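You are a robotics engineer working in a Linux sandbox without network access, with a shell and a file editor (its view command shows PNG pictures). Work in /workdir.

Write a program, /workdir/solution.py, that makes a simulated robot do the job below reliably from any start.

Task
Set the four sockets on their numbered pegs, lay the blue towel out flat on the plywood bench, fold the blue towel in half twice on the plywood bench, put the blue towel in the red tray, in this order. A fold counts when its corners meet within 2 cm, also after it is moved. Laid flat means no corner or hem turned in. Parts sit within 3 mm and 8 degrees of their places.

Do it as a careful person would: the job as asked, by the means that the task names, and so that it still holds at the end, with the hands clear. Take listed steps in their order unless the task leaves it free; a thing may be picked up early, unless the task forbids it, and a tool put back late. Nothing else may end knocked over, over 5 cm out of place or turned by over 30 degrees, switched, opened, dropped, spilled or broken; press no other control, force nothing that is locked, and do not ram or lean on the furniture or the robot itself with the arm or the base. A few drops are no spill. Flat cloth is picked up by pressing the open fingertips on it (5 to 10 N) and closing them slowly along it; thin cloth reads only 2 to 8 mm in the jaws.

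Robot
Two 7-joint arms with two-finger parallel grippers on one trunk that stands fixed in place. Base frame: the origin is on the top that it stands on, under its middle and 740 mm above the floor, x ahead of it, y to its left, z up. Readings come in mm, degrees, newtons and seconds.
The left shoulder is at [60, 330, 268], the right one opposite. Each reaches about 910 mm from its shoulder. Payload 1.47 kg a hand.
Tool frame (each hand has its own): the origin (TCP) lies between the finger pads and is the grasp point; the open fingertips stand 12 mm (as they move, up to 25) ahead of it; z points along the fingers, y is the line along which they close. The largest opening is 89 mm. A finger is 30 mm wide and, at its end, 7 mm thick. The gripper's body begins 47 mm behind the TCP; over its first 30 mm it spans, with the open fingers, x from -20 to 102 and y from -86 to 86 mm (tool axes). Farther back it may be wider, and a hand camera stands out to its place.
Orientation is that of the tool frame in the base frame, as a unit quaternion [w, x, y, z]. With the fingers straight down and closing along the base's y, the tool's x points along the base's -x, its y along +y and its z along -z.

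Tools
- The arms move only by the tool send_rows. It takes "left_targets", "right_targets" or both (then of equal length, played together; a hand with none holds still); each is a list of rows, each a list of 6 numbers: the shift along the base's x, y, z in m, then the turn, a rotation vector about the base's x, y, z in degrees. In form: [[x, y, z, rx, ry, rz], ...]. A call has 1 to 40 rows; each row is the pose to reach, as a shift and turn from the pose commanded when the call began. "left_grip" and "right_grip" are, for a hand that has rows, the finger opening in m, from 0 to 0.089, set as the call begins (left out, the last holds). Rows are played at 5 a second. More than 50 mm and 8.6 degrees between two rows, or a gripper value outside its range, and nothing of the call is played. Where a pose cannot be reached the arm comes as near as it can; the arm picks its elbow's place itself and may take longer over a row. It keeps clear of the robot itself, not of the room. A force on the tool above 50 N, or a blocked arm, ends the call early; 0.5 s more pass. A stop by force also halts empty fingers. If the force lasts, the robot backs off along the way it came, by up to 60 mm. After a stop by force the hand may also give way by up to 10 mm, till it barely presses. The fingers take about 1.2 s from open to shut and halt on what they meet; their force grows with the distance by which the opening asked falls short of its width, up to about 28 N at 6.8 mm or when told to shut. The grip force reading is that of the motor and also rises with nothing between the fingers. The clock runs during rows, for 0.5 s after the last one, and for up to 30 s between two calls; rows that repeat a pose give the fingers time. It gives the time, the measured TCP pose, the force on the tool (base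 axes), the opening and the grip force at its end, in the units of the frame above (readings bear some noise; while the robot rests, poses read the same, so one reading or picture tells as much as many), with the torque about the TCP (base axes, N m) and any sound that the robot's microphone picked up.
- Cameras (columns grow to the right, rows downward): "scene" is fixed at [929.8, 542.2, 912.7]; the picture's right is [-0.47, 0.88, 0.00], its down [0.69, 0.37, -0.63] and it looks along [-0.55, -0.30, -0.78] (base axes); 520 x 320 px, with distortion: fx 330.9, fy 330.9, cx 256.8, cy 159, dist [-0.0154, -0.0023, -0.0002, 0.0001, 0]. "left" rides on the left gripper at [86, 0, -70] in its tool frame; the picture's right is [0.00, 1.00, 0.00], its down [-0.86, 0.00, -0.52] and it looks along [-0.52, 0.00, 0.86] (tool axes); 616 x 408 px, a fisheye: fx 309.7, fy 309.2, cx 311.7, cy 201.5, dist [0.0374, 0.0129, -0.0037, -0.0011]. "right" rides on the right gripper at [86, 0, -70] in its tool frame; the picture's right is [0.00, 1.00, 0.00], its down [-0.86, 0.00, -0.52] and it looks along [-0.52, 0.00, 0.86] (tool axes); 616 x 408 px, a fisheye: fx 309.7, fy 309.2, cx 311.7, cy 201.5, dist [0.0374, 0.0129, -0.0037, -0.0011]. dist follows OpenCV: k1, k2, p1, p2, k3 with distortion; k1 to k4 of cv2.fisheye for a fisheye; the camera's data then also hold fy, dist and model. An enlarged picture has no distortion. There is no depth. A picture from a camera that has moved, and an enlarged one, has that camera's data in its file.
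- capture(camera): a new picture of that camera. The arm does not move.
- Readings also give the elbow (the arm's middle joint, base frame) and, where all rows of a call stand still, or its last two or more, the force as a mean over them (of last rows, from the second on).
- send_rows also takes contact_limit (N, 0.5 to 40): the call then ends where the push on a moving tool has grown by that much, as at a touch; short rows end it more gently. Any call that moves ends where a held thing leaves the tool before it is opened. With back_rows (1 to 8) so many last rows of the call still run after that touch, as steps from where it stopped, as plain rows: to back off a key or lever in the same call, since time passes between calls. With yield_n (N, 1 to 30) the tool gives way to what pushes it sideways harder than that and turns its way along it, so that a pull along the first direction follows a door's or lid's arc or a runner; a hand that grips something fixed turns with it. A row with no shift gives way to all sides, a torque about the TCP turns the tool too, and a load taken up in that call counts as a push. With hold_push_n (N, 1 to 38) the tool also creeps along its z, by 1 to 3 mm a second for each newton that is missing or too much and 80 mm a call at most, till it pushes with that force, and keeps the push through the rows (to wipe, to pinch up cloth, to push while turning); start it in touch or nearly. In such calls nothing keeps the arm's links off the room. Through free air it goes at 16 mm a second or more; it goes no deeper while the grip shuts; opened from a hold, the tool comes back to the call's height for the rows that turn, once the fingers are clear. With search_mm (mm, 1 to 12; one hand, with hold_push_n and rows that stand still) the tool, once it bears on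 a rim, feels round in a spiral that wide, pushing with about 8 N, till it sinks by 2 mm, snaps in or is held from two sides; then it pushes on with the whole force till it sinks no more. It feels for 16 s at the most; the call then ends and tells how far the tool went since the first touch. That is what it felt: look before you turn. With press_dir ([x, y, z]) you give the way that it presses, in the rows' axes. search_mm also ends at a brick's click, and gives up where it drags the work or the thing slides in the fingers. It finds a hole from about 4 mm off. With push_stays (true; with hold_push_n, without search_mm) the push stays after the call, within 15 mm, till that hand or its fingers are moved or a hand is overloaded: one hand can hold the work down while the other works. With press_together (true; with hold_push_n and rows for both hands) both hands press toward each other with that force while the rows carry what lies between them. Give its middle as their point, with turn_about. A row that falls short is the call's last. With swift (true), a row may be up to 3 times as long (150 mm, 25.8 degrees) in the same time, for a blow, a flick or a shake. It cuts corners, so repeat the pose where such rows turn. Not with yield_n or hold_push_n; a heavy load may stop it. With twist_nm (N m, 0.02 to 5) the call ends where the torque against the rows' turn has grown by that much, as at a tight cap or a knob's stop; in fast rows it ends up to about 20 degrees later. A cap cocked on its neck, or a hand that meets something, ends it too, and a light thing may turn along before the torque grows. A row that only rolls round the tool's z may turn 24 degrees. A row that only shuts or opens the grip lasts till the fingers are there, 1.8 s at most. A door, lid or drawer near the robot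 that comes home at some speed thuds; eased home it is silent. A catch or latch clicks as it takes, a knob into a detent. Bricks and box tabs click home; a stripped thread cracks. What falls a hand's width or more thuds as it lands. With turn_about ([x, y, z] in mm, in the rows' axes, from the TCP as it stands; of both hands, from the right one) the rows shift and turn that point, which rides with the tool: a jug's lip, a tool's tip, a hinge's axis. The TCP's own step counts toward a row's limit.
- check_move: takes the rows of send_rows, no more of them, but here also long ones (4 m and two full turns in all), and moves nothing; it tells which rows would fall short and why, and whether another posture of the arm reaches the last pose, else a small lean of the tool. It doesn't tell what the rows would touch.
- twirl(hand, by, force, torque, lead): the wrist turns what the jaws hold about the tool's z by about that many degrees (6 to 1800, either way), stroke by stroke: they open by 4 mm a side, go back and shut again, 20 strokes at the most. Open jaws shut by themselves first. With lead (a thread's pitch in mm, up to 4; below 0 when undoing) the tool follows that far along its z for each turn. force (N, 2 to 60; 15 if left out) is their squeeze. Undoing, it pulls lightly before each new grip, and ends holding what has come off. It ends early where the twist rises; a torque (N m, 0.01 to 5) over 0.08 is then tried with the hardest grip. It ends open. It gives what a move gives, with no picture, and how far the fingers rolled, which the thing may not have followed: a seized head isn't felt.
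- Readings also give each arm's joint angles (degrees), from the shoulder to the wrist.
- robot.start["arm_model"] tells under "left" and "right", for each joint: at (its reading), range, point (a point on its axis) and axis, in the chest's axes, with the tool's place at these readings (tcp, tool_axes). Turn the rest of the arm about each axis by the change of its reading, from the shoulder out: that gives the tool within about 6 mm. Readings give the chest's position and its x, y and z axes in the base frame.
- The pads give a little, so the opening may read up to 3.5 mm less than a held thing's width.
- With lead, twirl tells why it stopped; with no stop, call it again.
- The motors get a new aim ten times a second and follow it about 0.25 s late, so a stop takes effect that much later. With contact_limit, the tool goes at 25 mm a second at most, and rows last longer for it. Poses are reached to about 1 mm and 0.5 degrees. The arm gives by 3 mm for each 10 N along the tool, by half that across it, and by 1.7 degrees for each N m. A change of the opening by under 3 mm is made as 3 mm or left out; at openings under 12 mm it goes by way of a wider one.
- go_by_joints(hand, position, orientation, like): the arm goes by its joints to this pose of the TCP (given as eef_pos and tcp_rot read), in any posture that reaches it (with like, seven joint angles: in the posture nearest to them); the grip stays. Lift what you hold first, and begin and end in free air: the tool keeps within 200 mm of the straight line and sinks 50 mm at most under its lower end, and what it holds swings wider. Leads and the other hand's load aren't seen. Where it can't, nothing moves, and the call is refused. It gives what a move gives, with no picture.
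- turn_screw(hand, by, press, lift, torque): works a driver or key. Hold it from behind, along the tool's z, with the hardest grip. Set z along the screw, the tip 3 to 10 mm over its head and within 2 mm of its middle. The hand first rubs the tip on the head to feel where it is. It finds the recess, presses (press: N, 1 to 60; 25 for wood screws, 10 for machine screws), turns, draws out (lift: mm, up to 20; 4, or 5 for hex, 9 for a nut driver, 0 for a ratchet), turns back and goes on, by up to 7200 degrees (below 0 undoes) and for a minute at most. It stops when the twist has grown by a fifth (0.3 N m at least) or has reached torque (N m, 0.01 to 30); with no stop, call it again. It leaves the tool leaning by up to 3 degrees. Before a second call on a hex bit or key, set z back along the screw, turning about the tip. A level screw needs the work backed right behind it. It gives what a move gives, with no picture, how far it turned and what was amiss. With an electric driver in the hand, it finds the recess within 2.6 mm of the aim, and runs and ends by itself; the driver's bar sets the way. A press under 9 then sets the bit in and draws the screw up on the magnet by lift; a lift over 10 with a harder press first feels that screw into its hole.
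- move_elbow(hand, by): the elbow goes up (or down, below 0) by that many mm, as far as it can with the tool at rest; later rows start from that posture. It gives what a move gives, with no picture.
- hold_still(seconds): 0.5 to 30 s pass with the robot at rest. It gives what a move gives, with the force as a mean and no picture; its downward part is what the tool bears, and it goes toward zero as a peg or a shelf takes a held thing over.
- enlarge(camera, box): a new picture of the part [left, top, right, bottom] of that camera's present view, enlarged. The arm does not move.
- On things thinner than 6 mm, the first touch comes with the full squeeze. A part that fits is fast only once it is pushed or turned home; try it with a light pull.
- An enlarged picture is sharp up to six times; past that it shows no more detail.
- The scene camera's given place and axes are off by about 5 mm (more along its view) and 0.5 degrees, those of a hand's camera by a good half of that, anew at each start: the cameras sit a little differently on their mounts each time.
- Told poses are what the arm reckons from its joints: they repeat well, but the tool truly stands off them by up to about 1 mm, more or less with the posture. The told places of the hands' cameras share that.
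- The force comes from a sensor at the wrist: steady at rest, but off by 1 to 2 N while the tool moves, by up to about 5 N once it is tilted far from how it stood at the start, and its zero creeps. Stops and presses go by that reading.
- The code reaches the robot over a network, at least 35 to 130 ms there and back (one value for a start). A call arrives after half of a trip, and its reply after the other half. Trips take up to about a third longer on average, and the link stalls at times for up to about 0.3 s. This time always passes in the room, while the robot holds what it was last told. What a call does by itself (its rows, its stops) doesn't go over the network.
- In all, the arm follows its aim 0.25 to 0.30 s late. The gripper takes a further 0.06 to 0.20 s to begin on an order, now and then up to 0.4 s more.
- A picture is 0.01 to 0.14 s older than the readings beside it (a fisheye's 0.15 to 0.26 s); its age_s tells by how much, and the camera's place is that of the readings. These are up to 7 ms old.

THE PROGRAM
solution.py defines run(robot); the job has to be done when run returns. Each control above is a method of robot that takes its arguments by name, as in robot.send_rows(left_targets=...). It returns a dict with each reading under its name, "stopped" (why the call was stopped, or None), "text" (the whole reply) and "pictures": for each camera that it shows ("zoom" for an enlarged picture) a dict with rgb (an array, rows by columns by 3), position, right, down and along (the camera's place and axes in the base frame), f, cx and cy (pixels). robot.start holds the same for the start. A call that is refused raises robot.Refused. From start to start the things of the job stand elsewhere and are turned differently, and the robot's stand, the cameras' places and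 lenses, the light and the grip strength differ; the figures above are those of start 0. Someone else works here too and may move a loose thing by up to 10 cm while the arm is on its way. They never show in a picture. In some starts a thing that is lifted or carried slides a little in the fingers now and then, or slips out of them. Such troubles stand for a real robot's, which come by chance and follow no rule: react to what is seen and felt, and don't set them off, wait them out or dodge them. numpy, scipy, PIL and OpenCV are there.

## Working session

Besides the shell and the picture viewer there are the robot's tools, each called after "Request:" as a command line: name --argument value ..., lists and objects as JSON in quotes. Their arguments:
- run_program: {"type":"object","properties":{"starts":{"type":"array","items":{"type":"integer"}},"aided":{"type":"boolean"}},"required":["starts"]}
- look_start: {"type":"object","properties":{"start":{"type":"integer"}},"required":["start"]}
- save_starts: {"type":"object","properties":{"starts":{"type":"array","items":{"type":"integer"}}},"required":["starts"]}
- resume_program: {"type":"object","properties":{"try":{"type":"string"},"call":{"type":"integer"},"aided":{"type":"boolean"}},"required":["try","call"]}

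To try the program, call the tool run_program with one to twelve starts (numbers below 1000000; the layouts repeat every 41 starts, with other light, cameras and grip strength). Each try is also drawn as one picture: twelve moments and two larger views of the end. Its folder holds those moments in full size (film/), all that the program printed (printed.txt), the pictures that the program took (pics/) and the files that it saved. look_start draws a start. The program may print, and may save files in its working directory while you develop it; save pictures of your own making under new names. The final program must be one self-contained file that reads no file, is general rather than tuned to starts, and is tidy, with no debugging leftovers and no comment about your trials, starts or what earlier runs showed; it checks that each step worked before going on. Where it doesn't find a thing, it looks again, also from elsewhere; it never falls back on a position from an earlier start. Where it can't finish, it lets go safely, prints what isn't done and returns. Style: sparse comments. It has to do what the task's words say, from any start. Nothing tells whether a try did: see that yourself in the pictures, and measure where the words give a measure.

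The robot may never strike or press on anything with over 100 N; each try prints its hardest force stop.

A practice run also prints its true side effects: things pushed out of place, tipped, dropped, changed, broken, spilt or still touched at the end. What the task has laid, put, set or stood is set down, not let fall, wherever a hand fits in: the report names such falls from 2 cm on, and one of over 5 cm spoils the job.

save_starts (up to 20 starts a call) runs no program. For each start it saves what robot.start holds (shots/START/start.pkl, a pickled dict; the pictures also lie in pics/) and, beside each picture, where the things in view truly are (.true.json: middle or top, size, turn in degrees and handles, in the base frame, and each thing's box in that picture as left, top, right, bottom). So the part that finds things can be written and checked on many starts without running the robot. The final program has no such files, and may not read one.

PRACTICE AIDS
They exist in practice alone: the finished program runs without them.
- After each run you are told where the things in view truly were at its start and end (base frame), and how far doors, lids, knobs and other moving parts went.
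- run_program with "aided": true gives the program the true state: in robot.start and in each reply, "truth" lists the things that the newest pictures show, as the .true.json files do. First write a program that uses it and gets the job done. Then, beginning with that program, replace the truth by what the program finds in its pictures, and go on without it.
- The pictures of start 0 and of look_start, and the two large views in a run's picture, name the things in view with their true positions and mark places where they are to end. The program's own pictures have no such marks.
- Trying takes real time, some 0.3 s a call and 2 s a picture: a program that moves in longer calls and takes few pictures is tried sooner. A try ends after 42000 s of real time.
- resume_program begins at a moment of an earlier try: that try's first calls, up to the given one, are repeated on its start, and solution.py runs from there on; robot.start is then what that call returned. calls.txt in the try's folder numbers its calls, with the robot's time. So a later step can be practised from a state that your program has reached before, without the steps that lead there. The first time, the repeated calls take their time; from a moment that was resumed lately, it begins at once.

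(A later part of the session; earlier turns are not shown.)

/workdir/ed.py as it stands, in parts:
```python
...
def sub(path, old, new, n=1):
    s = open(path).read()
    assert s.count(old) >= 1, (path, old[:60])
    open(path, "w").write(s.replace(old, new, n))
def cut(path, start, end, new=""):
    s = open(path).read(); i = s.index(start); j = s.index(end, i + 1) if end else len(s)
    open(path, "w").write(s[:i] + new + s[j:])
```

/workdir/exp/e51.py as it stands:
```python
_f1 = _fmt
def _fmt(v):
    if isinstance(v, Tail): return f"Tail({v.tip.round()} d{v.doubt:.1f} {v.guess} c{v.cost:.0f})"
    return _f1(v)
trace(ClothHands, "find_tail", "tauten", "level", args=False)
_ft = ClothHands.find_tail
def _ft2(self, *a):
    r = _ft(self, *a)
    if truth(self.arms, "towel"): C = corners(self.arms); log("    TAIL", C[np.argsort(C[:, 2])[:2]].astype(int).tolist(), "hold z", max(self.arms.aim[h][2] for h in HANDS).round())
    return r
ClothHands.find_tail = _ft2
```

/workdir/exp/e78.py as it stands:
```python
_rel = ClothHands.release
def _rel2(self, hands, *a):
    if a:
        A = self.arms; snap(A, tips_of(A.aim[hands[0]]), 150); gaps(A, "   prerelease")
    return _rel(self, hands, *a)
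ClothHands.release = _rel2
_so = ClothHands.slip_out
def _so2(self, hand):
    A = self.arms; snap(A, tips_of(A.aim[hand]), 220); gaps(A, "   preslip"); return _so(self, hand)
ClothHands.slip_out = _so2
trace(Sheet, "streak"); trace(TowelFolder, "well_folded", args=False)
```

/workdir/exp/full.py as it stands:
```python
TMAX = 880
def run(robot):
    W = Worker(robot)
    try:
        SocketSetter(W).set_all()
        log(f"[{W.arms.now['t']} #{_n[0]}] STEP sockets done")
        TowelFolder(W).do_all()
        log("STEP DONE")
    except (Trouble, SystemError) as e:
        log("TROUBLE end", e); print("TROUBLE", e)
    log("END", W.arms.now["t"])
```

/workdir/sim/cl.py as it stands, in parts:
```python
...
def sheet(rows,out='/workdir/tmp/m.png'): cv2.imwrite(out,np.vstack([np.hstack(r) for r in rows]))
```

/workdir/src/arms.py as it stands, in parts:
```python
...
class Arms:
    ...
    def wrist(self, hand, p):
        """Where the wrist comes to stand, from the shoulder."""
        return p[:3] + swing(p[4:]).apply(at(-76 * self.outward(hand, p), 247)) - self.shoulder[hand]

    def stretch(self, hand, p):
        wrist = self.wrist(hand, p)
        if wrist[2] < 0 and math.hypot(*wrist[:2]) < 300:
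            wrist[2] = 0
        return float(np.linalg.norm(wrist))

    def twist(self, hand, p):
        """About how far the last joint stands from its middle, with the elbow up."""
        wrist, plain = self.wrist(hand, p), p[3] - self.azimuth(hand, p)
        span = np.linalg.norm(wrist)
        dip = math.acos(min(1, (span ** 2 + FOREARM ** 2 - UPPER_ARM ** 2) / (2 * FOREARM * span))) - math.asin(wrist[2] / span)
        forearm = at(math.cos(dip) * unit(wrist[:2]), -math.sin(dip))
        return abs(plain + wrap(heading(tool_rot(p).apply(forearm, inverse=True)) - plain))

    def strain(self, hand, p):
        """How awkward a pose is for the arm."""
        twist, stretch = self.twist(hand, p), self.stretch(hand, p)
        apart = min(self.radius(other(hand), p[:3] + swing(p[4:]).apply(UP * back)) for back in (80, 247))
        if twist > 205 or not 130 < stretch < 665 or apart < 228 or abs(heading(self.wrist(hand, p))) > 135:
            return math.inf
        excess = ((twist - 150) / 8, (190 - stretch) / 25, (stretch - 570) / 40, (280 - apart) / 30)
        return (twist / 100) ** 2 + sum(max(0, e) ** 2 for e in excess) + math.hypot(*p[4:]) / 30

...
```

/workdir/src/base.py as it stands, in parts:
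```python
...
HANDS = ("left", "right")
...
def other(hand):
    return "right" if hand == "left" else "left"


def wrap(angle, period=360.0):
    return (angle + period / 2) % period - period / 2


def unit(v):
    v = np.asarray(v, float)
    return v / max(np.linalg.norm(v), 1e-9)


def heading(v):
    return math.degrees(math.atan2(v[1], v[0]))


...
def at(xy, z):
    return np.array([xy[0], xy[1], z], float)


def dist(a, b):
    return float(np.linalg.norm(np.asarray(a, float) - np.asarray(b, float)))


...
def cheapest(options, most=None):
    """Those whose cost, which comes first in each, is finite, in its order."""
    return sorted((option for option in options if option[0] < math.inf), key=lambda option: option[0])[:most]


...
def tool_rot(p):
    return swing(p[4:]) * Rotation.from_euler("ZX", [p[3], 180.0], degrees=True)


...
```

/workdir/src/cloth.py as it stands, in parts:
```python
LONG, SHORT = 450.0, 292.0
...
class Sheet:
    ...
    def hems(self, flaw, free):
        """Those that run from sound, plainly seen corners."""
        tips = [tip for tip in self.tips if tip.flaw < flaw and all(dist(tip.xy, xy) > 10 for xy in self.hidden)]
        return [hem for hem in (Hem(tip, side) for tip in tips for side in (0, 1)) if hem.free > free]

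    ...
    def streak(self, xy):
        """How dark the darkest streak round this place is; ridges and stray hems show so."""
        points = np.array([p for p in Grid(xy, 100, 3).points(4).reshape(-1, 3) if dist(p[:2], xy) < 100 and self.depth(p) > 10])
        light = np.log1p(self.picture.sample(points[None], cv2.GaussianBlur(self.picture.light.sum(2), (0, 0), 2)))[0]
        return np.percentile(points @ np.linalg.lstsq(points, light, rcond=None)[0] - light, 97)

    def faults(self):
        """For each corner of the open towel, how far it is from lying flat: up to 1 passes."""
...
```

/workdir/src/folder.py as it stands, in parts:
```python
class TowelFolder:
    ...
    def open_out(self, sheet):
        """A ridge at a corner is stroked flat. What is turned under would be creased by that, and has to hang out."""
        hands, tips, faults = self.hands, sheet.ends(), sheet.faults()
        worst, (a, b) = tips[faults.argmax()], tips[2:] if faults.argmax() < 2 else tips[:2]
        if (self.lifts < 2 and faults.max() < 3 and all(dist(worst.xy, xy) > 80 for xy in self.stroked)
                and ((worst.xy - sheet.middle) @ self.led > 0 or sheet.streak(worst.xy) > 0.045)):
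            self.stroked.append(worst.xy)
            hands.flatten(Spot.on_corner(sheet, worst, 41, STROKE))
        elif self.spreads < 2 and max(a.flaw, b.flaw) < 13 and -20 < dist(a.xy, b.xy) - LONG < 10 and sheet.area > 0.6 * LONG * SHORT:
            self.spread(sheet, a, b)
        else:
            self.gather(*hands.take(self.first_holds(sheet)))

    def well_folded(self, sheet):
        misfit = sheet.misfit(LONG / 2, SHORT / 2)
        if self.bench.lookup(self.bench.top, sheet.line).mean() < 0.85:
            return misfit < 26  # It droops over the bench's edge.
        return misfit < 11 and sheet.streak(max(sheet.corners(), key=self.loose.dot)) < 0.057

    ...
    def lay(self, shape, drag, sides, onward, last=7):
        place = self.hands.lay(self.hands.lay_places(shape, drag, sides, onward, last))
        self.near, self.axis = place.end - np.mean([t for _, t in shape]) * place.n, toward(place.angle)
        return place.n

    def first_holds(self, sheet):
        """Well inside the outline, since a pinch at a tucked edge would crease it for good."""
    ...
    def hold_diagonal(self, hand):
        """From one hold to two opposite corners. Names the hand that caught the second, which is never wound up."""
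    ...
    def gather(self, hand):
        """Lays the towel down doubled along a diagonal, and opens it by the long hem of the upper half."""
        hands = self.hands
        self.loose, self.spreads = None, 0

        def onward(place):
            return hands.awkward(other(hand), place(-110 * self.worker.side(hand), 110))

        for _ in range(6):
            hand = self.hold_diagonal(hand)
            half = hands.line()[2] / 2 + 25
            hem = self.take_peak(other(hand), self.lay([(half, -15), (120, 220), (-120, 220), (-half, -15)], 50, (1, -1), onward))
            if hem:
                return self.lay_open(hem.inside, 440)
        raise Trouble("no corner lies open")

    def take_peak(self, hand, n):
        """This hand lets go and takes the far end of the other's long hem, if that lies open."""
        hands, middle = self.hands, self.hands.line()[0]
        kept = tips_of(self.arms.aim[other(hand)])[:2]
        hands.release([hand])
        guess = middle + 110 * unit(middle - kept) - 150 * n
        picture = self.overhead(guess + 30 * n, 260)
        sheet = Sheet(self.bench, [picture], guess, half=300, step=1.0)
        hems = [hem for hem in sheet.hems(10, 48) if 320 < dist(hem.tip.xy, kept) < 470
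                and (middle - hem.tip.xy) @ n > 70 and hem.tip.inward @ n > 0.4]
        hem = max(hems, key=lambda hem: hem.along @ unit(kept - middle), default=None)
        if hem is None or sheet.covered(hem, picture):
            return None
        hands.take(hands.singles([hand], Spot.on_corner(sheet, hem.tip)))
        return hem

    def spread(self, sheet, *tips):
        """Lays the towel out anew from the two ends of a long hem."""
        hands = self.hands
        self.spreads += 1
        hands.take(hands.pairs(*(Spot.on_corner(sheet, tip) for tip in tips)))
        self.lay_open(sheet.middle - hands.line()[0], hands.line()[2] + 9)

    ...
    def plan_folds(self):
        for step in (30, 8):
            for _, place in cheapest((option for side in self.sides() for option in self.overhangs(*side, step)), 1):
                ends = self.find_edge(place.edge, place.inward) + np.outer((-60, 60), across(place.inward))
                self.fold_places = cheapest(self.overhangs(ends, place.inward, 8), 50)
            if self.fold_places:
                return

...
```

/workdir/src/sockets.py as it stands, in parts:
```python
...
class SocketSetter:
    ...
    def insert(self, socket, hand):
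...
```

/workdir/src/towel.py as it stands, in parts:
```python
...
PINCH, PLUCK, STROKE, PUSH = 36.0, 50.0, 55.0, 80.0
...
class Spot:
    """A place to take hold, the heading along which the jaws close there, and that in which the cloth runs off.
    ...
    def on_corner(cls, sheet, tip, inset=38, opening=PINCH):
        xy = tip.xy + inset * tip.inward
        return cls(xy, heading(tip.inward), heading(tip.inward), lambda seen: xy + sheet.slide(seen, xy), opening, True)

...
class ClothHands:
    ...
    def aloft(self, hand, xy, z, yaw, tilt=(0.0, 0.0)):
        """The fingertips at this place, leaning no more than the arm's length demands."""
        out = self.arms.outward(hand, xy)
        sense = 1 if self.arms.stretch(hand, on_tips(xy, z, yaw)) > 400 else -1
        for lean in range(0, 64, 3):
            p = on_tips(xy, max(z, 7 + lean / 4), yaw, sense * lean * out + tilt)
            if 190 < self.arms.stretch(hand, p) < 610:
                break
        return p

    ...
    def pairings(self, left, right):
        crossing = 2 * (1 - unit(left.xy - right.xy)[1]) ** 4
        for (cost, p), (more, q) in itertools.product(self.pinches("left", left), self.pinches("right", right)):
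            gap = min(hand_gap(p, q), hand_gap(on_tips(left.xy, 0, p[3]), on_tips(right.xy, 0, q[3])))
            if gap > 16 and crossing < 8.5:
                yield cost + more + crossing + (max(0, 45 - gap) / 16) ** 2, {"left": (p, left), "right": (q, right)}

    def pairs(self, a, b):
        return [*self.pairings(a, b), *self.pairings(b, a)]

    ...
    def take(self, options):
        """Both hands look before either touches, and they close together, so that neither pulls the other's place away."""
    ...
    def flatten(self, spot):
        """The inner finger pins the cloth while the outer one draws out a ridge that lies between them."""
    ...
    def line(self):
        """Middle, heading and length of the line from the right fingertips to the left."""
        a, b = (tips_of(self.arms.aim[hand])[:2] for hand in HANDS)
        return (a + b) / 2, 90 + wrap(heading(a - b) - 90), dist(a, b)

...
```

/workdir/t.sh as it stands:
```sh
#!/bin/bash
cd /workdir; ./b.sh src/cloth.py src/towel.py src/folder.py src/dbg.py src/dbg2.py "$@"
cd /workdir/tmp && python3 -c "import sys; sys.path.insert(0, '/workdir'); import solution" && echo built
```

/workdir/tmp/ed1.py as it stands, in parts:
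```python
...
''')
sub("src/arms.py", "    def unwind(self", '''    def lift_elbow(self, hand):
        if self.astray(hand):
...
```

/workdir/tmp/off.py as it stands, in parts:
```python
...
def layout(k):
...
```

View /workdir/tmp/m.png

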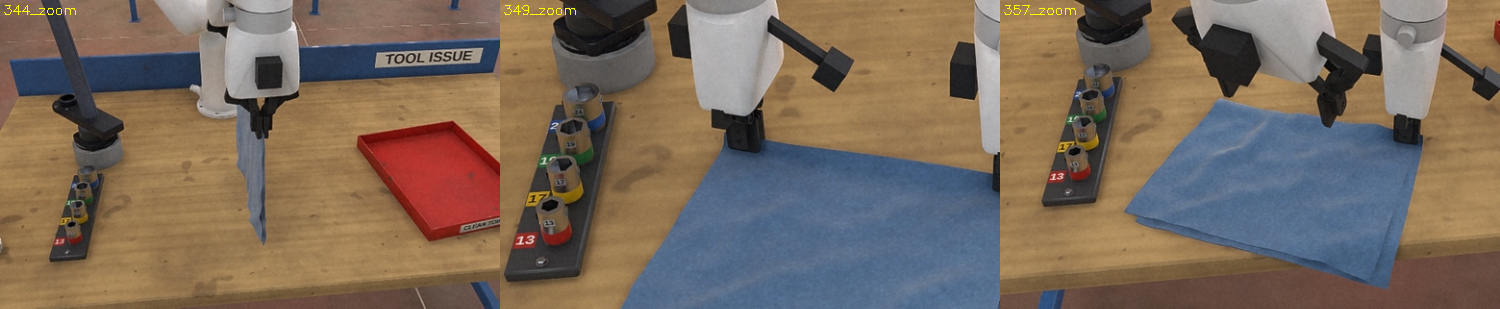

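```bash
cd /workdir && grep -n "\.twist(" src/*.py; python3 - <<'E'
from ed import *
A="src/arms.py"
sub(A,'''    def twist(self, hand, p):
        """About how far the last joint stands from its middle, with the elbow up."""''','''    def wrist_angles(self, hand, p):
        """About how far the wrist is bent and the last joint stands from its middle, with the elbow up."""''')
sub(A,'''        forearm = at(math.cos(dip) * unit(wrist[:2]), -math.sin(dip))
        return abs(plain + wrap(heading(tool_rot(p).apply(forearm, inverse=True)) - plain))
''','''        forearm = tool_rot(p).apply(at(math.cos(dip) * unit(wrist[:2]), -math.sin(dip)), inverse=True)
        return heading((forearm[2], math.hypot(*forearm[:2]))), abs(plain + wrap(heading(forearm) - plain))
''')
sub(A,"twist, stretch = self.twist(hand, p), self.stretch(hand, p)","(bend, twist), stretch = self.wrist_angles(hand, p), self.stretch(hand, p)")
sub(A,"excess = ((twist - 150) / 8, ","excess = ((26 - bend) / 3, (twist - 150) / 8, ")
sub(T,"            if 190 < self.arms.stretch(hand, p) < 610:","            if min(190, 125 + z) < self.arms.stretch(hand, p) < 610:")
cut(F,"        worst, (a, b) = tips[faults.argmax()]","    def well_folded",'''        k = faults.argmax()
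        worst = tips[k]
        holds = self.hem_holds(sheet, tips[k ^ 2], tips[k ^ 3], 13) or self.hem_holds(sheet, worst, tips[k ^ 1], 17)
        if (self.lifts < 2 and faults[k] < 3 and all(dist(worst.xy, xy) > 80 for xy in self.stroked)
                and ((worst.xy - sheet.middle) @ self.led > 0 or sheet.streak(worst.xy) > 0.045)):
            self.stroked.append(worst.xy)
            hands.flatten(Spot.on_corner(sheet, worst, 41, STROKE))
        elif holds and self.spreads < 2:
            self.spread(sheet, holds)
        else:
            self.gather(*hands.take(self.first_holds(sheet)))

    def hem_holds(self, sheet, a, b, flaw):
        if max(a.flaw, b.flaw) < flaw and -20 < dist(a.xy, b.xy) - LONG < 10 and sheet.area > 0.6 * LONG * SHORT:
            return self.hands.pairs(Spot.on_corner(sheet, a), Spot.on_corner(sheet, b))
        return []

''')
sub(F,"def spread(self, sheet, *tips):","def spread(self, sheet, holds):")
sub(F,"hands.take(hands.pairs(*(Spot.on_corner(sheet, tip) for tip in tips)))","hands.take(holds)")
sub(F,"""        for _ in range(6):
            hand = self.hold_diagonal(hand)
            half = hands.line()[2] / 2 + 25
            hem = self.take_peak(other(hand), self.lay([(half, -15), (120, 220), (-120, 220), (-half, -15)], 50, (1, -1), onward))
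""","""        for flaw in (10, 14, 18, 18, 22, 22):
            hand = self.hold_diagonal(hand)
            half = hands.line()[2] / 2 + 25
            n = self.lay([(half, -15), (120, 220), (-120, 220), (-half, -15)], 50, (1, -1), onward)
            hem = self.take_peak(other(hand), n, flaw)
""")
sub(F,"def take_peak(self, hand, n):","def take_peak(self, hand, n, flaw):")
sub(F,"sheet.hems(10, 48)","sheet.hems(flaw, 48)")
E
cat exp/e30.py; ./t.sh exp/e30.py exp/e51.py exp/e63.py exp/e78.py exp/full.py; cat > tmp/p114.py <<'E'
import sys; sys.path.insert(0,'/workdir/tmp')
from off import *
for k,C in ((114%41,[[664,119],[357,-209],[140,-9],[455,313]]),(97%41,[[358,-226],[630,128],[402,303],[128,-53]]),(104%41,[[78,251],[365,-101],[594,74],[308,412]])):
    F=layout(k); H=F.hands; C=np.array(C,float); F.plan_folds(); o=[]
    onward=lambda *turns: min((cost + F.twist(place, dict(zip(HANDS, turns))) for cost, place in F.fold_places))
    for a,b in itertools.permutations(C.reshape(2,2,2).mean(1)):
        l,r=(Spot(p+19*unit(q-p),heading(q-p)+90,heading(q-p)) for p,q in ((a,b),(b,a)))
        o+=[(cost + onward(*(round(p[3] - 90 - wrap(r.inward - 90)) for p, _ in g.values())), cost, g) for cost,g in H.pairings(l,r)]
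    for c,c0,g in cheapest(o,4): print(k,round(c,1),round(c0,1),[p.round() for p,_ in g.values()])
E
python3 tmp/p114.py
```

```text
src/arms.py:92:        twist, stretch = self.twist(hand, p), self.stretch(hand, p)
src/folder.py:244:            return min((cost + self.twist(place, dict(zip(HANDS, turns))) for cost, place in self.fold_places), default=math.inf)
src/folder.py:253:        place = hands.lay((cost + self.twist(place, hands.turns()), place) for cost, place in self.fold_places)
def _step(cls, *names):
    for name in names:
        def w(f, name=name):
            def g(self, *a, **k):
                log(f"[{self.arms.now['t']} #{_n[0]}] STEP {name}")
                try:
                    return f(self, *a, **k)
                except Trouble as e:
                    log(f"[{self.arms.now['t']} #{_n[0]}] TROUBLE in {name}: {e}"); raise
            return g
        setattr(cls, name, w(cls.__dict__[name]))
_step(TowelFolder, "gather", "take_peak", "spread", "fold", "stow"); _step(ClothHands, "catch", "unpinch", "flatten", "smooth")
def _watch(cls, *names):
    for name in names:
        def w(f, name=name):
            def g(self, *a, **k):
                try:
                    return f(self, *a, **k)
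                except Trouble as e:
                    log(f"[{self.arms.now['t']} #{_n[0]}] TROUBLE in {name}: {e}"); raise
            return g
        setattr(cls, name, w(cls.__dict__[name]))
_watch(TowelFolder, "look"); _watch(ClothHands, "take"); _watch(SocketSetter, "step")
_look3 = TowelFolder.look
def _look4(self):
    if self.arms.now["t"] > TMAX: raise SystemError("late")
    return _look3(self)
TowelFolder.look = _look4
TMAX = 9999
_ho = ClothHands.hoist
def _ho2(self, *a, **k):
    r = _ho(self, *a, **k); A = self.arms; snap(A, (*self.line()[0], a[0] / 2), 280); gaps(A, "   HANG"); return r
ClothHands.hoist = _ho2
built
32 20.6 13.5 [array([311., 139.,  24., 137.,  -0.,   0.]), array([497., -32.,  24., 137.,  -0.,   0.])]
32 21.5 14.3 [array([311., 139.,  24., 137.,  -0.,   0.]), array([499., -34.,  26., 137.,   9.,  -8.])]
32 22.2 15.0 [array([311., 139.,  24., 137.,  -0.,   0.]), array([494., -30.,  26., 137.,  -9.,   8.])]
32 22.4 15.3 [array([311., 139.,  24., 137.,  -0.,   0.]), array([495., -31.,  28., 137.,  18., -16.])]
15 32.0 24.8 [array([278., 115.,  26., 143., -10.,   7.]), array([479., -38.,  24., 143.,  -0.,   0.])]
15 32.8 25.6 [array([282., 112.,  28., 143., -19.,  15.]), array([479., -38.,  24., 143.,  -0.,   0.])]
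15 32.8 25.6 [array([278., 115.,  26., 143., -10.,   7.]), array([481., -39.,  26., 143.,  10.,  -7.])]
15 33.4 26.2 [array([282., 112.,  28., 143., -19.,  15.]), array([476., -36.,  26., 143., -10.,   7.])]
22 7.6 0.4 [array([436., 232.,  24.,  36.,   0.,   0.]), array([237.,  86.,  24.,  36.,   0.,   0.])]
22 8.7 1.5 [array([433., 230.,  26.,  36., -10.,  -7.]), array([237.,  86.,  24.,  36.,   0.,   0.])]
22 8.7 1.6 [array([436., 232.,  24.,  36.,   0.,   0.]), array([234.,  84.,  26.,  36., -10.,  -7.])]
22 8.9 1.7 [array([436., 232.,  24.,  36.,   0.,   0.]), array([239.,  88.,  26.,  36.,  10.,   7.])]
```

```bash
cd /workdir && sed -i 's/TMAX = 880/TMAX = 780/' exp/full.py && ./t.sh exp/e30.py exp/e51.py exp/e63.py exp/e78.py exp/full.py; cp -r src src_bak132
```

```text
built
```

Request:
run_program --starts '[116,117,118,119,121,122,123,124,126,127,128,129]' --aided true

```text
start 116: the program ran to its end; ended at 572 s after 348 calls; force stops 0; side effects: none; picture: runs/132_start116/film.png
truly, at the start (base frame, mm): thirteen millimetre socket middle [147.0, 16.0, 19.0], turned 58.0 degrees; seventeen millimetre socket middle [213.0, 6.0, 19.0], turned 138.0 degrees; nineteen millimetre socket middle [334.0, 22.0, 19.0], turned 71.0 degrees; twenty-four millimetre socket middle [207.0, -113.0, 19.0], turned 33.0 degrees; blue towel middle [449.0, 151.0, 23.0], its own corners [[416.0, 100.0, 1.0], [570.0, 150.0, 1.0], [526.0, 203.0, 18.0], [300.0, 164.0, 1.0]], 25% lying open; plywood bench top [318.0, 247.0, 0.0], turned 45.0 degrees; red tray top [639.0, 483.0, 4.0], turned 28.0 degrees; red tray middle [639.0, 483.0, 15.0], turned 28.0 degrees
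truly, at the end (base frame, mm): thirteen millimetre socket middle [188.0, -191.0, 31.0], turned 42.0 degrees; seventeen millimetre socket middle [151.0, -154.0, 31.0], turned 133.0 degrees; nineteen millimetre socket middle [115.0, -117.0, 31.0], turned 45.0 degrees; twenty-four millimetre socket middle [78.0, -80.0, 31.0], turned 45.0 degrees; blue towel middle [652.0, 492.0, 8.0], its own corners [[544.0, 552.0, 11.0], [532.0, 548.0, 7.0], [539.0, 555.0, 8.0], [532.0, 547.0, 5.0]], 26% lying open; plywood bench top [318.0, 247.0, 0.0], turned 45.0 degrees; red tray top [639.0, 483.0, 4.0], turned 28.0 degrees; red tray middle [639.0, 483.0, 15.0], turned 28.0 degrees

start 117: the program ran to its end; ended at 544 s after 348 calls; force stops 0; side effects: none; picture: runs/132_start117/film.png
truly, at the start (base frame, mm): thirteen millimetre socket middle [261.0, 8.0, 19.0], turned -178.0 degrees; seventeen millimetre socket middle [215.0, 86.0, 19.0], turned 166.0 degrees; nineteen millimetre socket middle [177.0, 138.0, 19.0], turned -107.0 degrees; twenty-four millimetre socket middle [340.0, 23.0, 19.0], turned -86.0 degrees; blue towel middle [428.0, 133.0, 19.0], its own corners [[400.0, 100.0, 1.0], [542.0, 144.0, 1.0], [502.0, 189.0, 25.0], [276.0, 136.0, 1.0]], 25% lying open; plywood bench top [318.0, 247.0, 0.0], turned 45.0 degrees; red tray top [576.0, 445.0, 4.0], turned 47.0 degrees; red tray middle [576.0, 445.0, 15.0], turned 47.0 degrees
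truly, at the end (base frame, mm): thirteen millimetre socket middle [188.0, -191.0, 31.0], turned 135.0 degrees; seventeen millimetre socket middle [151.0, -154.0, 31.0], turned -45.0 degrees; nineteen millimetre socket middle [115.0, -117.0, 31.0], turned -44.0 degrees; twenty-four millimetre socket middle [77.0, -81.0, 31.0], turned -46.0 degrees; blue towel middle [586.0, 459.0, 8.0], its own corners [[463.0, 479.0, 13.0], [456.0, 473.0, 16.0], [457.0, 483.0, 7.0], [455.0, 478.0, 5.0]], 26% lying open; plywood bench top [318.0, 247.0, 0.0], turned 45.0 degrees; red tray top [576.0, 445.0, 4.0], turned 47.0 degrees; red tray middle [576.0, 445.0, 15.0], turned 47.0 degrees

start 118: the program ran to its end; ended at 875 s after 538 calls; force stops 0; side effects: none; picture: runs/132_start118/film.png
truly, at the start (base frame, mm): thirteen millimetre socket middle [132.0, 69.0, 19.0], turned 106.0 degrees; seventeen millimetre socket middle [208.0, 63.0, 19.0], turned -78.0 degrees; nineteen millimetre socket middle [159.0, 119.0, 19.0], turned -85.0 degrees; twenty-four millimetre socket middle [282.0, -5.0, 19.0], turned 68.0 degrees; blue towel middle [421.0, 140.0, 15.0], its own corners [[385.0, 96.0, 1.0], [521.0, 166.0, 1.0], [482.0, 209.0, 24.0], [288.0, 12.0, 1.0]], 28% lying open; plywood bench top [318.0, 247.0, 0.0], turned 45.0 degrees; red tray top [567.0, 411.0, 4.0], turned 62.0 degrees; red tray middle [567.0, 411.0, 15.0], turned 62.0 degrees
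truly, at the end (base frame, mm): thirteen millimetre socket middle [188.0, -191.0, 31.0], turned 45.0 degrees; seventeen millimetre socket middle [152.0, -154.0, 31.0], turned -46.0 degrees; nineteen millimetre socket middle [115.0, -117.0, 31.0], turned 45.0 degrees; twenty-four millimetre socket middle [78.0, -80.0, 31.0], turned 136.0 degrees; blue towel middle [311.0, -65.0, 4.0], its own corners [[300.0, -194.0, 4.0], [298.0, -190.0, 6.0], [298.0, -190.0, 1.0], [296.0, -194.0, 3.0]], 26% lying open; plywood bench top [318.0, 247.0, 0.0], turned 45.0 degrees; red tray top [567.0, 411.0, 4.0], turned 62.0 degrees
TROUBLE late

start 119: the program ran to its end; ended at 973 s after 589 calls; force stops 0; side effects: none; picture: runs/132_start119/film.png
truly, at the start (base frame, mm): thirteen millimetre socket middle [326.0, 32.0, 19.0], turned 3.0 degrees; seventeen millimetre socket middle [358.0, -96.0, 19.0], turned 176.0 degrees; nineteen millimetre socket middle [97.0, 196.0, 19.0], turned 172.0 degrees; twenty-four millimetre socket middle [290.0, -176.0, 19.0], turned -132.0 degrees; blue towel middle [415.0, 233.0, 18.0], its own corners [[364.0, 195.0, 1.0], [524.0, 236.0, 1.0], [496.0, 292.0, 14.0], [265.0, 205.0, 1.0]], 26% lying open; plywood bench top [318.0, 247.0, 0.0], turned 45.0 degrees; red tray top [665.0, 546.0, 4.0], turned 62.0 degrees
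truly, at the end (base frame, mm): thirteen millimetre socket middle [188.0, -191.0, 31.0], turned -46.0 degrees; seventeen millimetre socket middle [151.0, -154.0, 31.0], turned -136.0 degrees; nineteen millimetre socket middle [115.0, -117.0, 31.0], turned -44.0 degrees; twenty-four millimetre socket middle [78.0, -80.0, 31.0], turned -45.0 degrees; blue towel middle [389.0, 36.0, 3.0], its own corners [[351.0, -219.0, 1.0], [624.0, 140.0, 2.0], [440.0, 281.0, 1.0], [143.0, -55.0, 3.0]], 85% lying open; plywood bench top [318.0, 247.0, 0.0], turned 45.0 degrees; red tray top [665.0, 546.0, 4.0], turned 62.0 degrees; red tray middle [665.0, 546.0, 15.0], turned 62.0 degrees
TROUBLE late

start 121: the program ran to its end; ended at 742 s after 443 calls; force stops 0; side effects: none; picture: runs/132_start121/film.png
truly, at the start (base frame, mm): thirteen millimetre socket middle [317.0, -8.0, 19.0], turned 165.0 degrees; seventeen millimetre socket middle [213.0, -48.0, 19.0], turned 64.0 degrees; nineteen millimetre socket middle [114.0, 192.0, 19.0], turned -125.0 degrees; twenty-four millimetre socket middle [67.0, 138.0, 19.0], turned 51.0 degrees; blue towel middle [441.0, 116.0, 16.0], its own corners [[399.0, 68.0, 1.0], [551.0, 133.0, 1.0], [506.0, 176.0, 20.0], [305.0, 89.0, 1.0]], 26% lying open; plywood bench top [318.0, 247.0, 0.0], turned 45.0 degrees; red tray top [674.0, 466.0, 4.0], turned 68.0 degrees; red tray middle [674.0, 466.0, 15.0], turned 68.0 degrees
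truly, at the end (base frame, mm): thirteen millimetre socket middle [188.0, -191.0, 31.0], turned 134.0 degrees; seventeen millimetre socket middle [151.0, -154.0, 31.0], turned 45.0 degrees; nineteen millimetre socket middle [115.0, -117.0, 31.0], turned -44.0 degrees; twenty-four millimetre socket middle [78.0, -81.0, 31.0], turned 134.0 degrees; blue towel middle [677.0, 486.0, 9.0], its own corners [[550.0, 450.0, 9.0], [554.0, 462.0, 11.0], [549.0, 452.0, 5.0], [552.0, 461.0, 7.0]], 26% lying open; plywood bench top [318.0, 247.0, 0.0], turned 45.0 degrees; red tray top [674.0, 466.0, 4.0], turned 68.0 degrees; red tray middle [674.0, 466.0, 15.0], turned 68.0 degrees

start 122: the program ran to its end; ended at 588 s after 369 calls; force stops 0; side effects: none; picture: runs/132_start122/film.png
truly, at the start (base frame, mm): thirteen millimetre socket middle [232.0, -143.0, 19.0], turned 2.0 degrees; seventeen millimetre socket middle [149.0, -26.0, 19.0], turned -48.0 degrees; nineteen millimetre socket middle [350.0, -135.0, 19.0], turned 158.0 degrees; twenty-four millimetre socket middle [141.0, 47.0, 19.0], turned -169.0 degrees; blue towel middle [467.0, 168.0, 15.0], its own corners [[415.0, 135.0, 1.0], [575.0, 163.0, 1.0], [543.0, 212.0, 26.0], [326.0, 168.0, 1.0]], 25% lying open; plywood bench top [318.0, 247.0, 0.0], turned 45.0 degrees; red tray top [616.0, 524.0, 4.0], turned 55.0 degrees; red tray middle [616.0, 524.0, 15.0], turned 55.0 degrees
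truly, at the end (base frame, mm): thirteen millimetre socket middle [188.0, -191.0, 31.0], turned 45.0 degrees; seventeen millimetre socket middle [152.0, -154.0, 31.0], turned -134.0 degrees; nineteen millimetre socket middle [115.0, -117.0, 31.0], turned 135.0 degrees; twenty-four millimetre socket middle [78.0, -80.0, 31.0], turned -136.0 degrees; blue towel middle [617.0, 533.0, 8.0], its own corners [[492.0, 539.0, 11.0], [483.0, 532.0, 8.0], [485.0, 534.0, 7.0], [491.0, 526.0, 5.0]], 26% lying open; plywood bench top [318.0, 247.0, 0.0], turned 45.0 degrees; red tray top [616.0, 524.0, 4.0], turned 55.0 degrees; red tray middle [616.0, 524.0, 15.0], turned 55.0 degrees

start 123: the program ran to its end; ended at 929 s after 582 calls; force stops 0; side effects: none; picture: runs/132_start123/film.png
truly, at the start (base frame, mm): thirteen millimetre socket middle [221.0, 5.0, 19.0], turned 171.0 degrees; seventeen millimetre socket middle [188.0, -43.0, 19.0], turned -121.0 degrees; nineteen millimetre socket middle [294.0, -32.0, 19.0], turned 137.0 degrees; twenty-four millimetre socket middle [128.0, 136.0, 19.0], turned -59.0 degrees; blue towel middle [443.0, 139.0, 16.0], its own corners [[408.0, 83.0, 1.0], [549.0, 162.0, 1.0], [514.0, 208.0, 23.0], [303.0, 75.0, 1.0]], 28% lying open; plywood bench top [318.0, 247.0, 0.0], turned 45.0 degrees; red tray top [542.0, 450.0, 4.0], turned 56.0 degrees; red tray middle [542.0, 450.0, 15.0], turned 56.0 degrees
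truly, at the end (base frame, mm): thirteen millimetre socket middle [189.0, -191.0, 31.0], turned 135.0 degrees; seventeen millimetre socket middle [151.0, -154.0, 31.0], turned -134.0 degrees; nineteen millimetre socket middle [115.0, -117.0, 31.0], turned 135.0 degrees; twenty-four millimetre socket middle [78.0, -81.0, 31.0], turned -44.0 degrees; blue towel middle [397.0, 47.0, 5.0], its own corners [[485.0, 270.0, 1.0], [152.0, -28.0, 5.0], [361.0, -181.0, 1.0], [627.0, 151.0, 1.0]], 82% lying open; plywood bench top [318.0, 247.0, 0.0], turned 45.0 degrees; red tray top [542.0, 450.0, 4.0], turned 56.0 degrees; red tray middle [542.0, 450.0, 15.0], turned 56.0 degrees
TROUBLE late

start 124: the program ran to its end; ended at 742 s after 490 calls; force stops 0; side effects: none; picture: runs/132_start124/film.png
truly, at the start (base frame, mm): thirteen millimetre socket middle [214.0, 53.0, 19.0], turned 105.0 degrees; seventeen millimetre socket middle [307.0, 3.0, 19.0], turned -24.0 degrees; nineteen millimetre socket middle [269.0, -128.0, 19.0], turned 45.0 degrees; twenty-four millimetre socket middle [165.0, 97.0, 19.0], turned -89.0 degrees; blue towel middle [378.0, 228.0, 15.0], its own corners [[322.0, 214.0, 1.0], [474.0, 193.0, 1.0], [456.0, 256.0, 13.0], [237.0, 257.0, 1.0]], 25% lying open; plywood bench top [318.0, 247.0, 0.0], turned 45.0 degrees; red tray top [630.0, 457.0, 4.0], turned 27.0 degrees; red tray middle [630.0, 457.0, 15.0], turned 27.0 degrees
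truly, at the end (base frame, mm): thirteen millimetre socket middle [188.0, -191.0, 31.0], turned 134.0 degrees; seventeen millimetre socket middle [151.0, -154.0, 31.0], turned -43.0 degrees; nineteen millimetre socket middle [115.0, -117.0, 31.0], turned 45.0 degrees; twenty-four millimetre socket middle [78.0, -80.0, 31.0], turned -46.0 degrees; blue towel middle [640.0, 464.0, 8.0], its own corners [[523.0, 523.0, 5.0], [524.0, 529.0, 9.0], [522.0, 523.0, 10.0], [537.0, 532.0, 10.0]], 26% lying open; plywood bench top [318.0, 247.0, 0.0], turned 45.0 degrees; red tray top [630.0, 457.0, 4.0], turned 27.0 degrees; red tray middle [630.0, 457.0, 15.0], turned 27.0 degrees

start 126: the program ran to its end; ended at 1047 s after 654 calls; force stops 0; side effects: none; picture: runs/132_start126/film.png
truly, at the start (base frame, mm): thirteen millimetre socket middle [334.0, -87.0, 19.0], turned -30.0 degrees; seventeen millimetre socket middle [231.0, 64.0, 19.0], turned 93.0 degrees; nineteen millimetre socket middle [351.0, 40.0, 19.0], turned 35.0 degrees; twenty-four millimetre socket middle [140.0, -26.0, 19.0], turned 165.0 degrees; blue towel middle [390.0, 137.0, 18.0], its own corners [[348.0, 77.0, 3.0], [497.0, 156.0, 1.0], [451.0, 201.0, 21.0], [238.0, 85.0, 1.0]], 24% lying open; plywood bench top [318.0, 247.0, 0.0], turned 45.0 degrees; red tray top [616.0, 393.0, 4.0], turned 26.0 degrees; red tray middle [616.0, 393.0, 15.0], turned 26.0 degrees
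truly, at the end (base frame, mm): thirteen millimetre socket middle [188.0, -191.0, 31.0], turned -45.0 degrees; seventeen millimetre socket middle [152.0, -154.0, 31.0], turned 135.0 degrees; nineteen millimetre socket middle [114.0, -117.0, 31.0], turned 46.0 degrees; twenty-four millimetre socket middle [78.0, -80.0, 31.0], turned 135.0 degrees; blue towel middle [350.0, 137.0, 2.0], its own corners [[385.0, -126.0, 11.0], [103.0, 222.0, 13.0], [320.0, 372.0, 1.0], [605.0, 52.0, 1.0]], 97% lying open; plywood bench top [318.0, 247.0, 0.0], turned 45.0 degrees; red tray top [616.0, 393.0, 4.0], turned 26.0 degrees; red tray middle [616.0, 393.0, 15.0], turned 26.0 degrees
TROUBLE late

start 127: the program ran to its end; ended at 788 s after 459 calls; force stops 0; side effects: none; picture: runs/132_start127/film.png
truly, at the start (base frame, mm): thirteen millimetre socket middle [206.0, 113.0, 19.0], turned -134.0 degrees; seventeen millimetre socket middle [261.0, -33.0, 19.0], turned -46.0 degrees; nineteen millimetre socket middle [329.0, -20.0, 19.0], turned -150.0 degrees; twenty-four millimetre socket middle [84.0, 179.0, 19.0], turned 121.0 degrees; blue towel middle [428.0, 205.0, 19.0], its own corners [[410.0, 175.0, 1.0], [549.0, 215.0, 1.0], [517.0, 263.0, 1.0], [284.0, 240.0, 1.0]], 27% lying open; plywood bench top [318.0, 247.0, 0.0], turned 45.0 degrees; red tray top [557.0, 451.0, 4.0], turned 43.0 degrees; red tray middle [557.0, 451.0, 15.0], turned 43.0 degrees
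truly, at the end (base frame, mm): thirteen millimetre socket middle [188.0, -191.0, 31.0], turned -136.0 degrees; seventeen millimetre socket middle [151.0, -155.0, 31.0], turned -45.0 degrees; nineteen millimetre socket middle [115.0, -117.0, 31.0], turned -134.0 degrees; twenty-four millimetre socket middle [78.0, -80.0, 31.0], turned -136.0 degrees; blue towel middle [364.0, 171.0, 3.0], its own corners [[580.0, 71.0, 2.0], [323.0, 391.0, 1.0], [106.0, 233.0, 1.0], [432.0, -57.0, 1.0]], 80% lying open; plywood bench top [318.0, 247.0, 0.0], turned 45.0 degrees; red tray top [557.0, 451.0, 4.0], turned 43.0 degrees; red tray middle [557.0, 451.0, 15.0], turned 43.0 degrees
TROUBLE late

start 128: the program ran to its end; ended at 572 s after 369 calls; force stops 0; side effects: none; picture: runs/132_start128/film.png
truly, at the start (base frame, mm): thirteen millimetre socket middle [234.0, 83.0, 19.0], turned -156.0 degrees; seventeen millimetre socket middle [320.0, -147.0, 19.0], turned -44.0 degrees; nineteen millimetre socket middle [256.0, -164.0, 19.0], turned 147.0 degrees; twenty-four millimetre socket middle [294.0, -60.0, 19.0], turned 43.0 degrees; blue towel middle [423.0, 107.0, 16.0], its own corners [[388.0, 64.0, 1.0], [523.0, 133.0, 1.0], [485.0, 177.0, 15.0], [301.0, 42.0, 1.0]], 26% lying open; plywood bench top [318.0, 247.0, 0.0], turned 45.0 degrees; red tray top [637.0, 469.0, 4.0], turned 52.0 degrees; red tray middle [637.0, 469.0, 15.0], turned 52.0 degrees
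truly, at the end (base frame, mm): thirteen millimetre socket middle [188.0, -191.0, 31.0], turned -134.0 degrees; seventeen millimetre socket middle [151.0, -154.0, 31.0], turned -45.0 degrees; nineteen millimetre socket middle [115.0, -117.0, 31.0], turned -135.0 degrees; twenty-four millimetre socket middle [78.0, -80.0, 31.0], turned 43.0 degrees; blue towel middle [645.0, 479.0, 8.0], its own corners [[511.0, 487.0, 5.0], [515.0, 496.0, 6.0], [516.0, 484.0, 8.0], [521.0, 498.0, 11.0]], 26% lying open; plywood bench top [318.0, 247.0, 0.0], turned 45.0 degrees; red tray top [637.0, 469.0, 4.0], turned 52.0 degrees; red tray middle [637.0, 469.0, 15.0], turned 52.0 degrees

start 129: the program ran to its end; ended at 264 s after 192 calls; force stops 0; side effects: rail socket on the floor; picture: runs/132_start129/film.png
truly, at the start (base frame, mm): thirteen millimetre socket middle [365.0, -336.0, 19.0], turned 96.0 degrees; seventeen millimetre socket middle [238.0, -214.0, 19.0], turned -151.0 degrees; nineteen millimetre socket middle [218.0, -300.0, 19.0], turned 18.0 degrees; twenty-four millimetre socket middle [442.0, -166.0, 19.0], turned -63.0 degrees; blue towel middle [300.0, 21.0, 16.0], its own corners [[304.0, -41.0, 1.0], [362.0, 112.0, 1.0], [295.0, 125.0, 24.0], [248.0, -133.0, 1.0]], 25% lying open; plywood bench top [150.0, 0.0, 0.0], turned 90.0 degrees; red tray top [308.0, 428.0, 4.0], turned 98.0 degrees
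truly, at the end (base frame, mm): thirteen millimetre socket middle [-165.0, -783.0, -728.0], turned -119.0 degrees; seventeen millimetre socket middle [316.0, -402.0, 31.0], turned -180.0 degrees; nineteen millimetre socket middle [264.0, -402.0, 31.0], turned -1.0 degrees; twenty-four millimetre socket middle [212.0, -402.0, 31.0], turned -90.0 degrees; blue towel middle [300.0, 21.0, 16.0], its own corners [[304.0, -41.0, 1.0], [362.0, 112.0, 1.0], [295.0, 125.0, 24.0], [248.0, -133.0, 1.0]], 25% lying open; plywood bench top [150.0, 0.0, 0.0], turned 90.0 degrees; red tray top [308.0, 428.0, 4.0], turned 98.0 degrees; red tray middle [308.0, 428.0, 15.0], turned 98.0 degrees
TROUBLE not on its peg: socket 13
```

```bash
cd /workdir; python3 sum.py 132; python3 tmp/dd.py 132
```

```text
132_start116 S@179 #34:24% GM unpinch #44:98%/f0.8 smooth #45:93%/f1.0 fold #49:26%/m4/g[8,13,10,13,8,8] stow #53:26%/m5/g[13,11,14,10,7,2] DONE END 572.1
132_start117 S@146 #30:24% GM unpinch #44:97%/f0.6 smooth #45:94%/f0.9 fold #49:26%/m6/g[6,9,12,14,9,14] stow #53:26%/m5/g[10,6,11,13,9,12] DONE END 544.0
132_start118 S@206 #37:27% GM M M M M M unpinch #76:97%/f1.0 flatten #78:96%/f0.6 smooth #79:93%/f0.8 fold !end late! END 874.9
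132_start119 S@137 #27:26% GM M unpinch #44:96%/f1.9 spread unpinch #47:95%/f1.9 flatten #49:98%/f0.6 smooth #50:95%/f0.5 fold #54:27%/m11/g[29,15,34,13,20,19] GM M !a move was cut short: stopped in row 7 (right ha! GM M unpinch !end late! END 973.2
132_start121 S@196 #36:25% GM M unpinch #50:93%/f4.4 spread unpinch #53:93%/f3.1 spread unpinch #56:99%/f0.6 fold #60:26%/m5/g[6,9,17,7,9,14] stow #64:26%/m6/g[13,10,11,13,5,5] DONE END 741.4
132_start122 S@197 #33:24% GM unpinch #46:98%/f0.5 smooth #47:94%/f0.9 fold #51:26%/m3/g[8,16,14,9,4,16] stow #55:26%/m6/g[12,10,14,3,9,10] DONE END 588.1
132_start123 S@156 #29:28% GM M M unpinch #53:66% GM unpinch #66:92%/f5.6 spread unpinch #69:93%/f2.9 spread unpinch #72:90%/f6.3 GM unpinch !end late! END 928.6
132_start124 S@135 #29:24% GM unpinch #42:94%/f2.9 flatten #44:96%/f0.8 smooth #45:92%/f1.7 flatten #47:91%/f2.3 spread unpinch #51:98%/f1.5 flatten #53:97%/f2.3 flatten #55:97%/f2.3 spread unpinch #58:99%/f0.8 fold #62:26%/m4/g[6,11,6,10,8,4] stow #66:26%/m5/g[7,17,17,6,5,13] DONE END 741.7
132_start126 S@127 #29:23% GM M unpinch #43:98%/f1.3 flatten #45:98%/f1.4 spread unpinch #48:98%/f1.2 flatten #50:98%/f0.9 smooth #51:93%/f1.1 fold #55:26%/m10/g[31,15,32,17,18,18] GM unpinch #68:79% GM !T slipped! GM unpinch !end late! END 1047.1
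132_start127 S@145 #27:27% GM M M M unpinch #53:81% GM M unpinch !end late! END 788.2
132_start128 S@117 #27:25% GM unpinch #40:89%/f1.9 flatten #42:90%/f1.8 spread unpinch #45:98%/f0.8 fold #49:26%/m5/g[9,8,7,14,7,7] stow #53:26%/m5/g[10,15,16,12,7,8] DONE END 572.4
132_start129 !socket 13! END 264.0
132_start116  l 20 ang   40 | flat d  33  34 n   7   3 | hang d  11  12 n   0   0 | laid d   4   7 n  11   2 | bite d   8   6 n   5   2
132_start117  l 20 ang   38 | flat d -25 -27 n   1   1 | hang d  -6  -3 n   2  -2 | laid d   3  -4 n -20  -0 | bite d  -6  -4 n  -3  -0
132_start118  l 20 ang   40 | flat d  20  29 n   8   7 | hang d  -1   3 n   1   0 | laid d   1   3 n   5   2 | bite d  -2   2 n   3   2
132_start119  l 20 ang  140 | flat d  22  19 n  -1  -3 | hang d -10 -14 n   0  13 | laid d -13 -18 n  -0  24 | bite d -13 -18 n   1  24
132_start121  l 20 ang  141 | flat d   0   3 n  -2  -4 | hang d   4   2 n   1   2 | laid d  10   6 n   2   3 | bite d   8   6 n   4   3
132_start122  l 20 ang   40 | flat d  31  33 n   2  -5 | hang d   6   8 n   1   2 | laid d   3   6 n   5   3 | bite d   7   7 n  17   2
132_start124  l 20 ang  139 | flat d   5  -9 n  -2  -0 | hang d   4  -8 n   1  -2 | laid d  -6 -13 n  -7  -1 | bite d  -7 -12 n  -7  -1
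132_start126  l 20 ang  139 | flat d  19  17 n  -3   3 | hang d -11 -15 n   0  20 | laid d -10 -16 n   2  29 | bite d -11 -16 n   1  27
132_start128  l 20 ang  139 | flat d   5  -4 n   4   2 | hang d  -1  -6 n   0   0 | laid d -10 -10 n  -5   2 | bite d  -9  -9 n  -2   2
```

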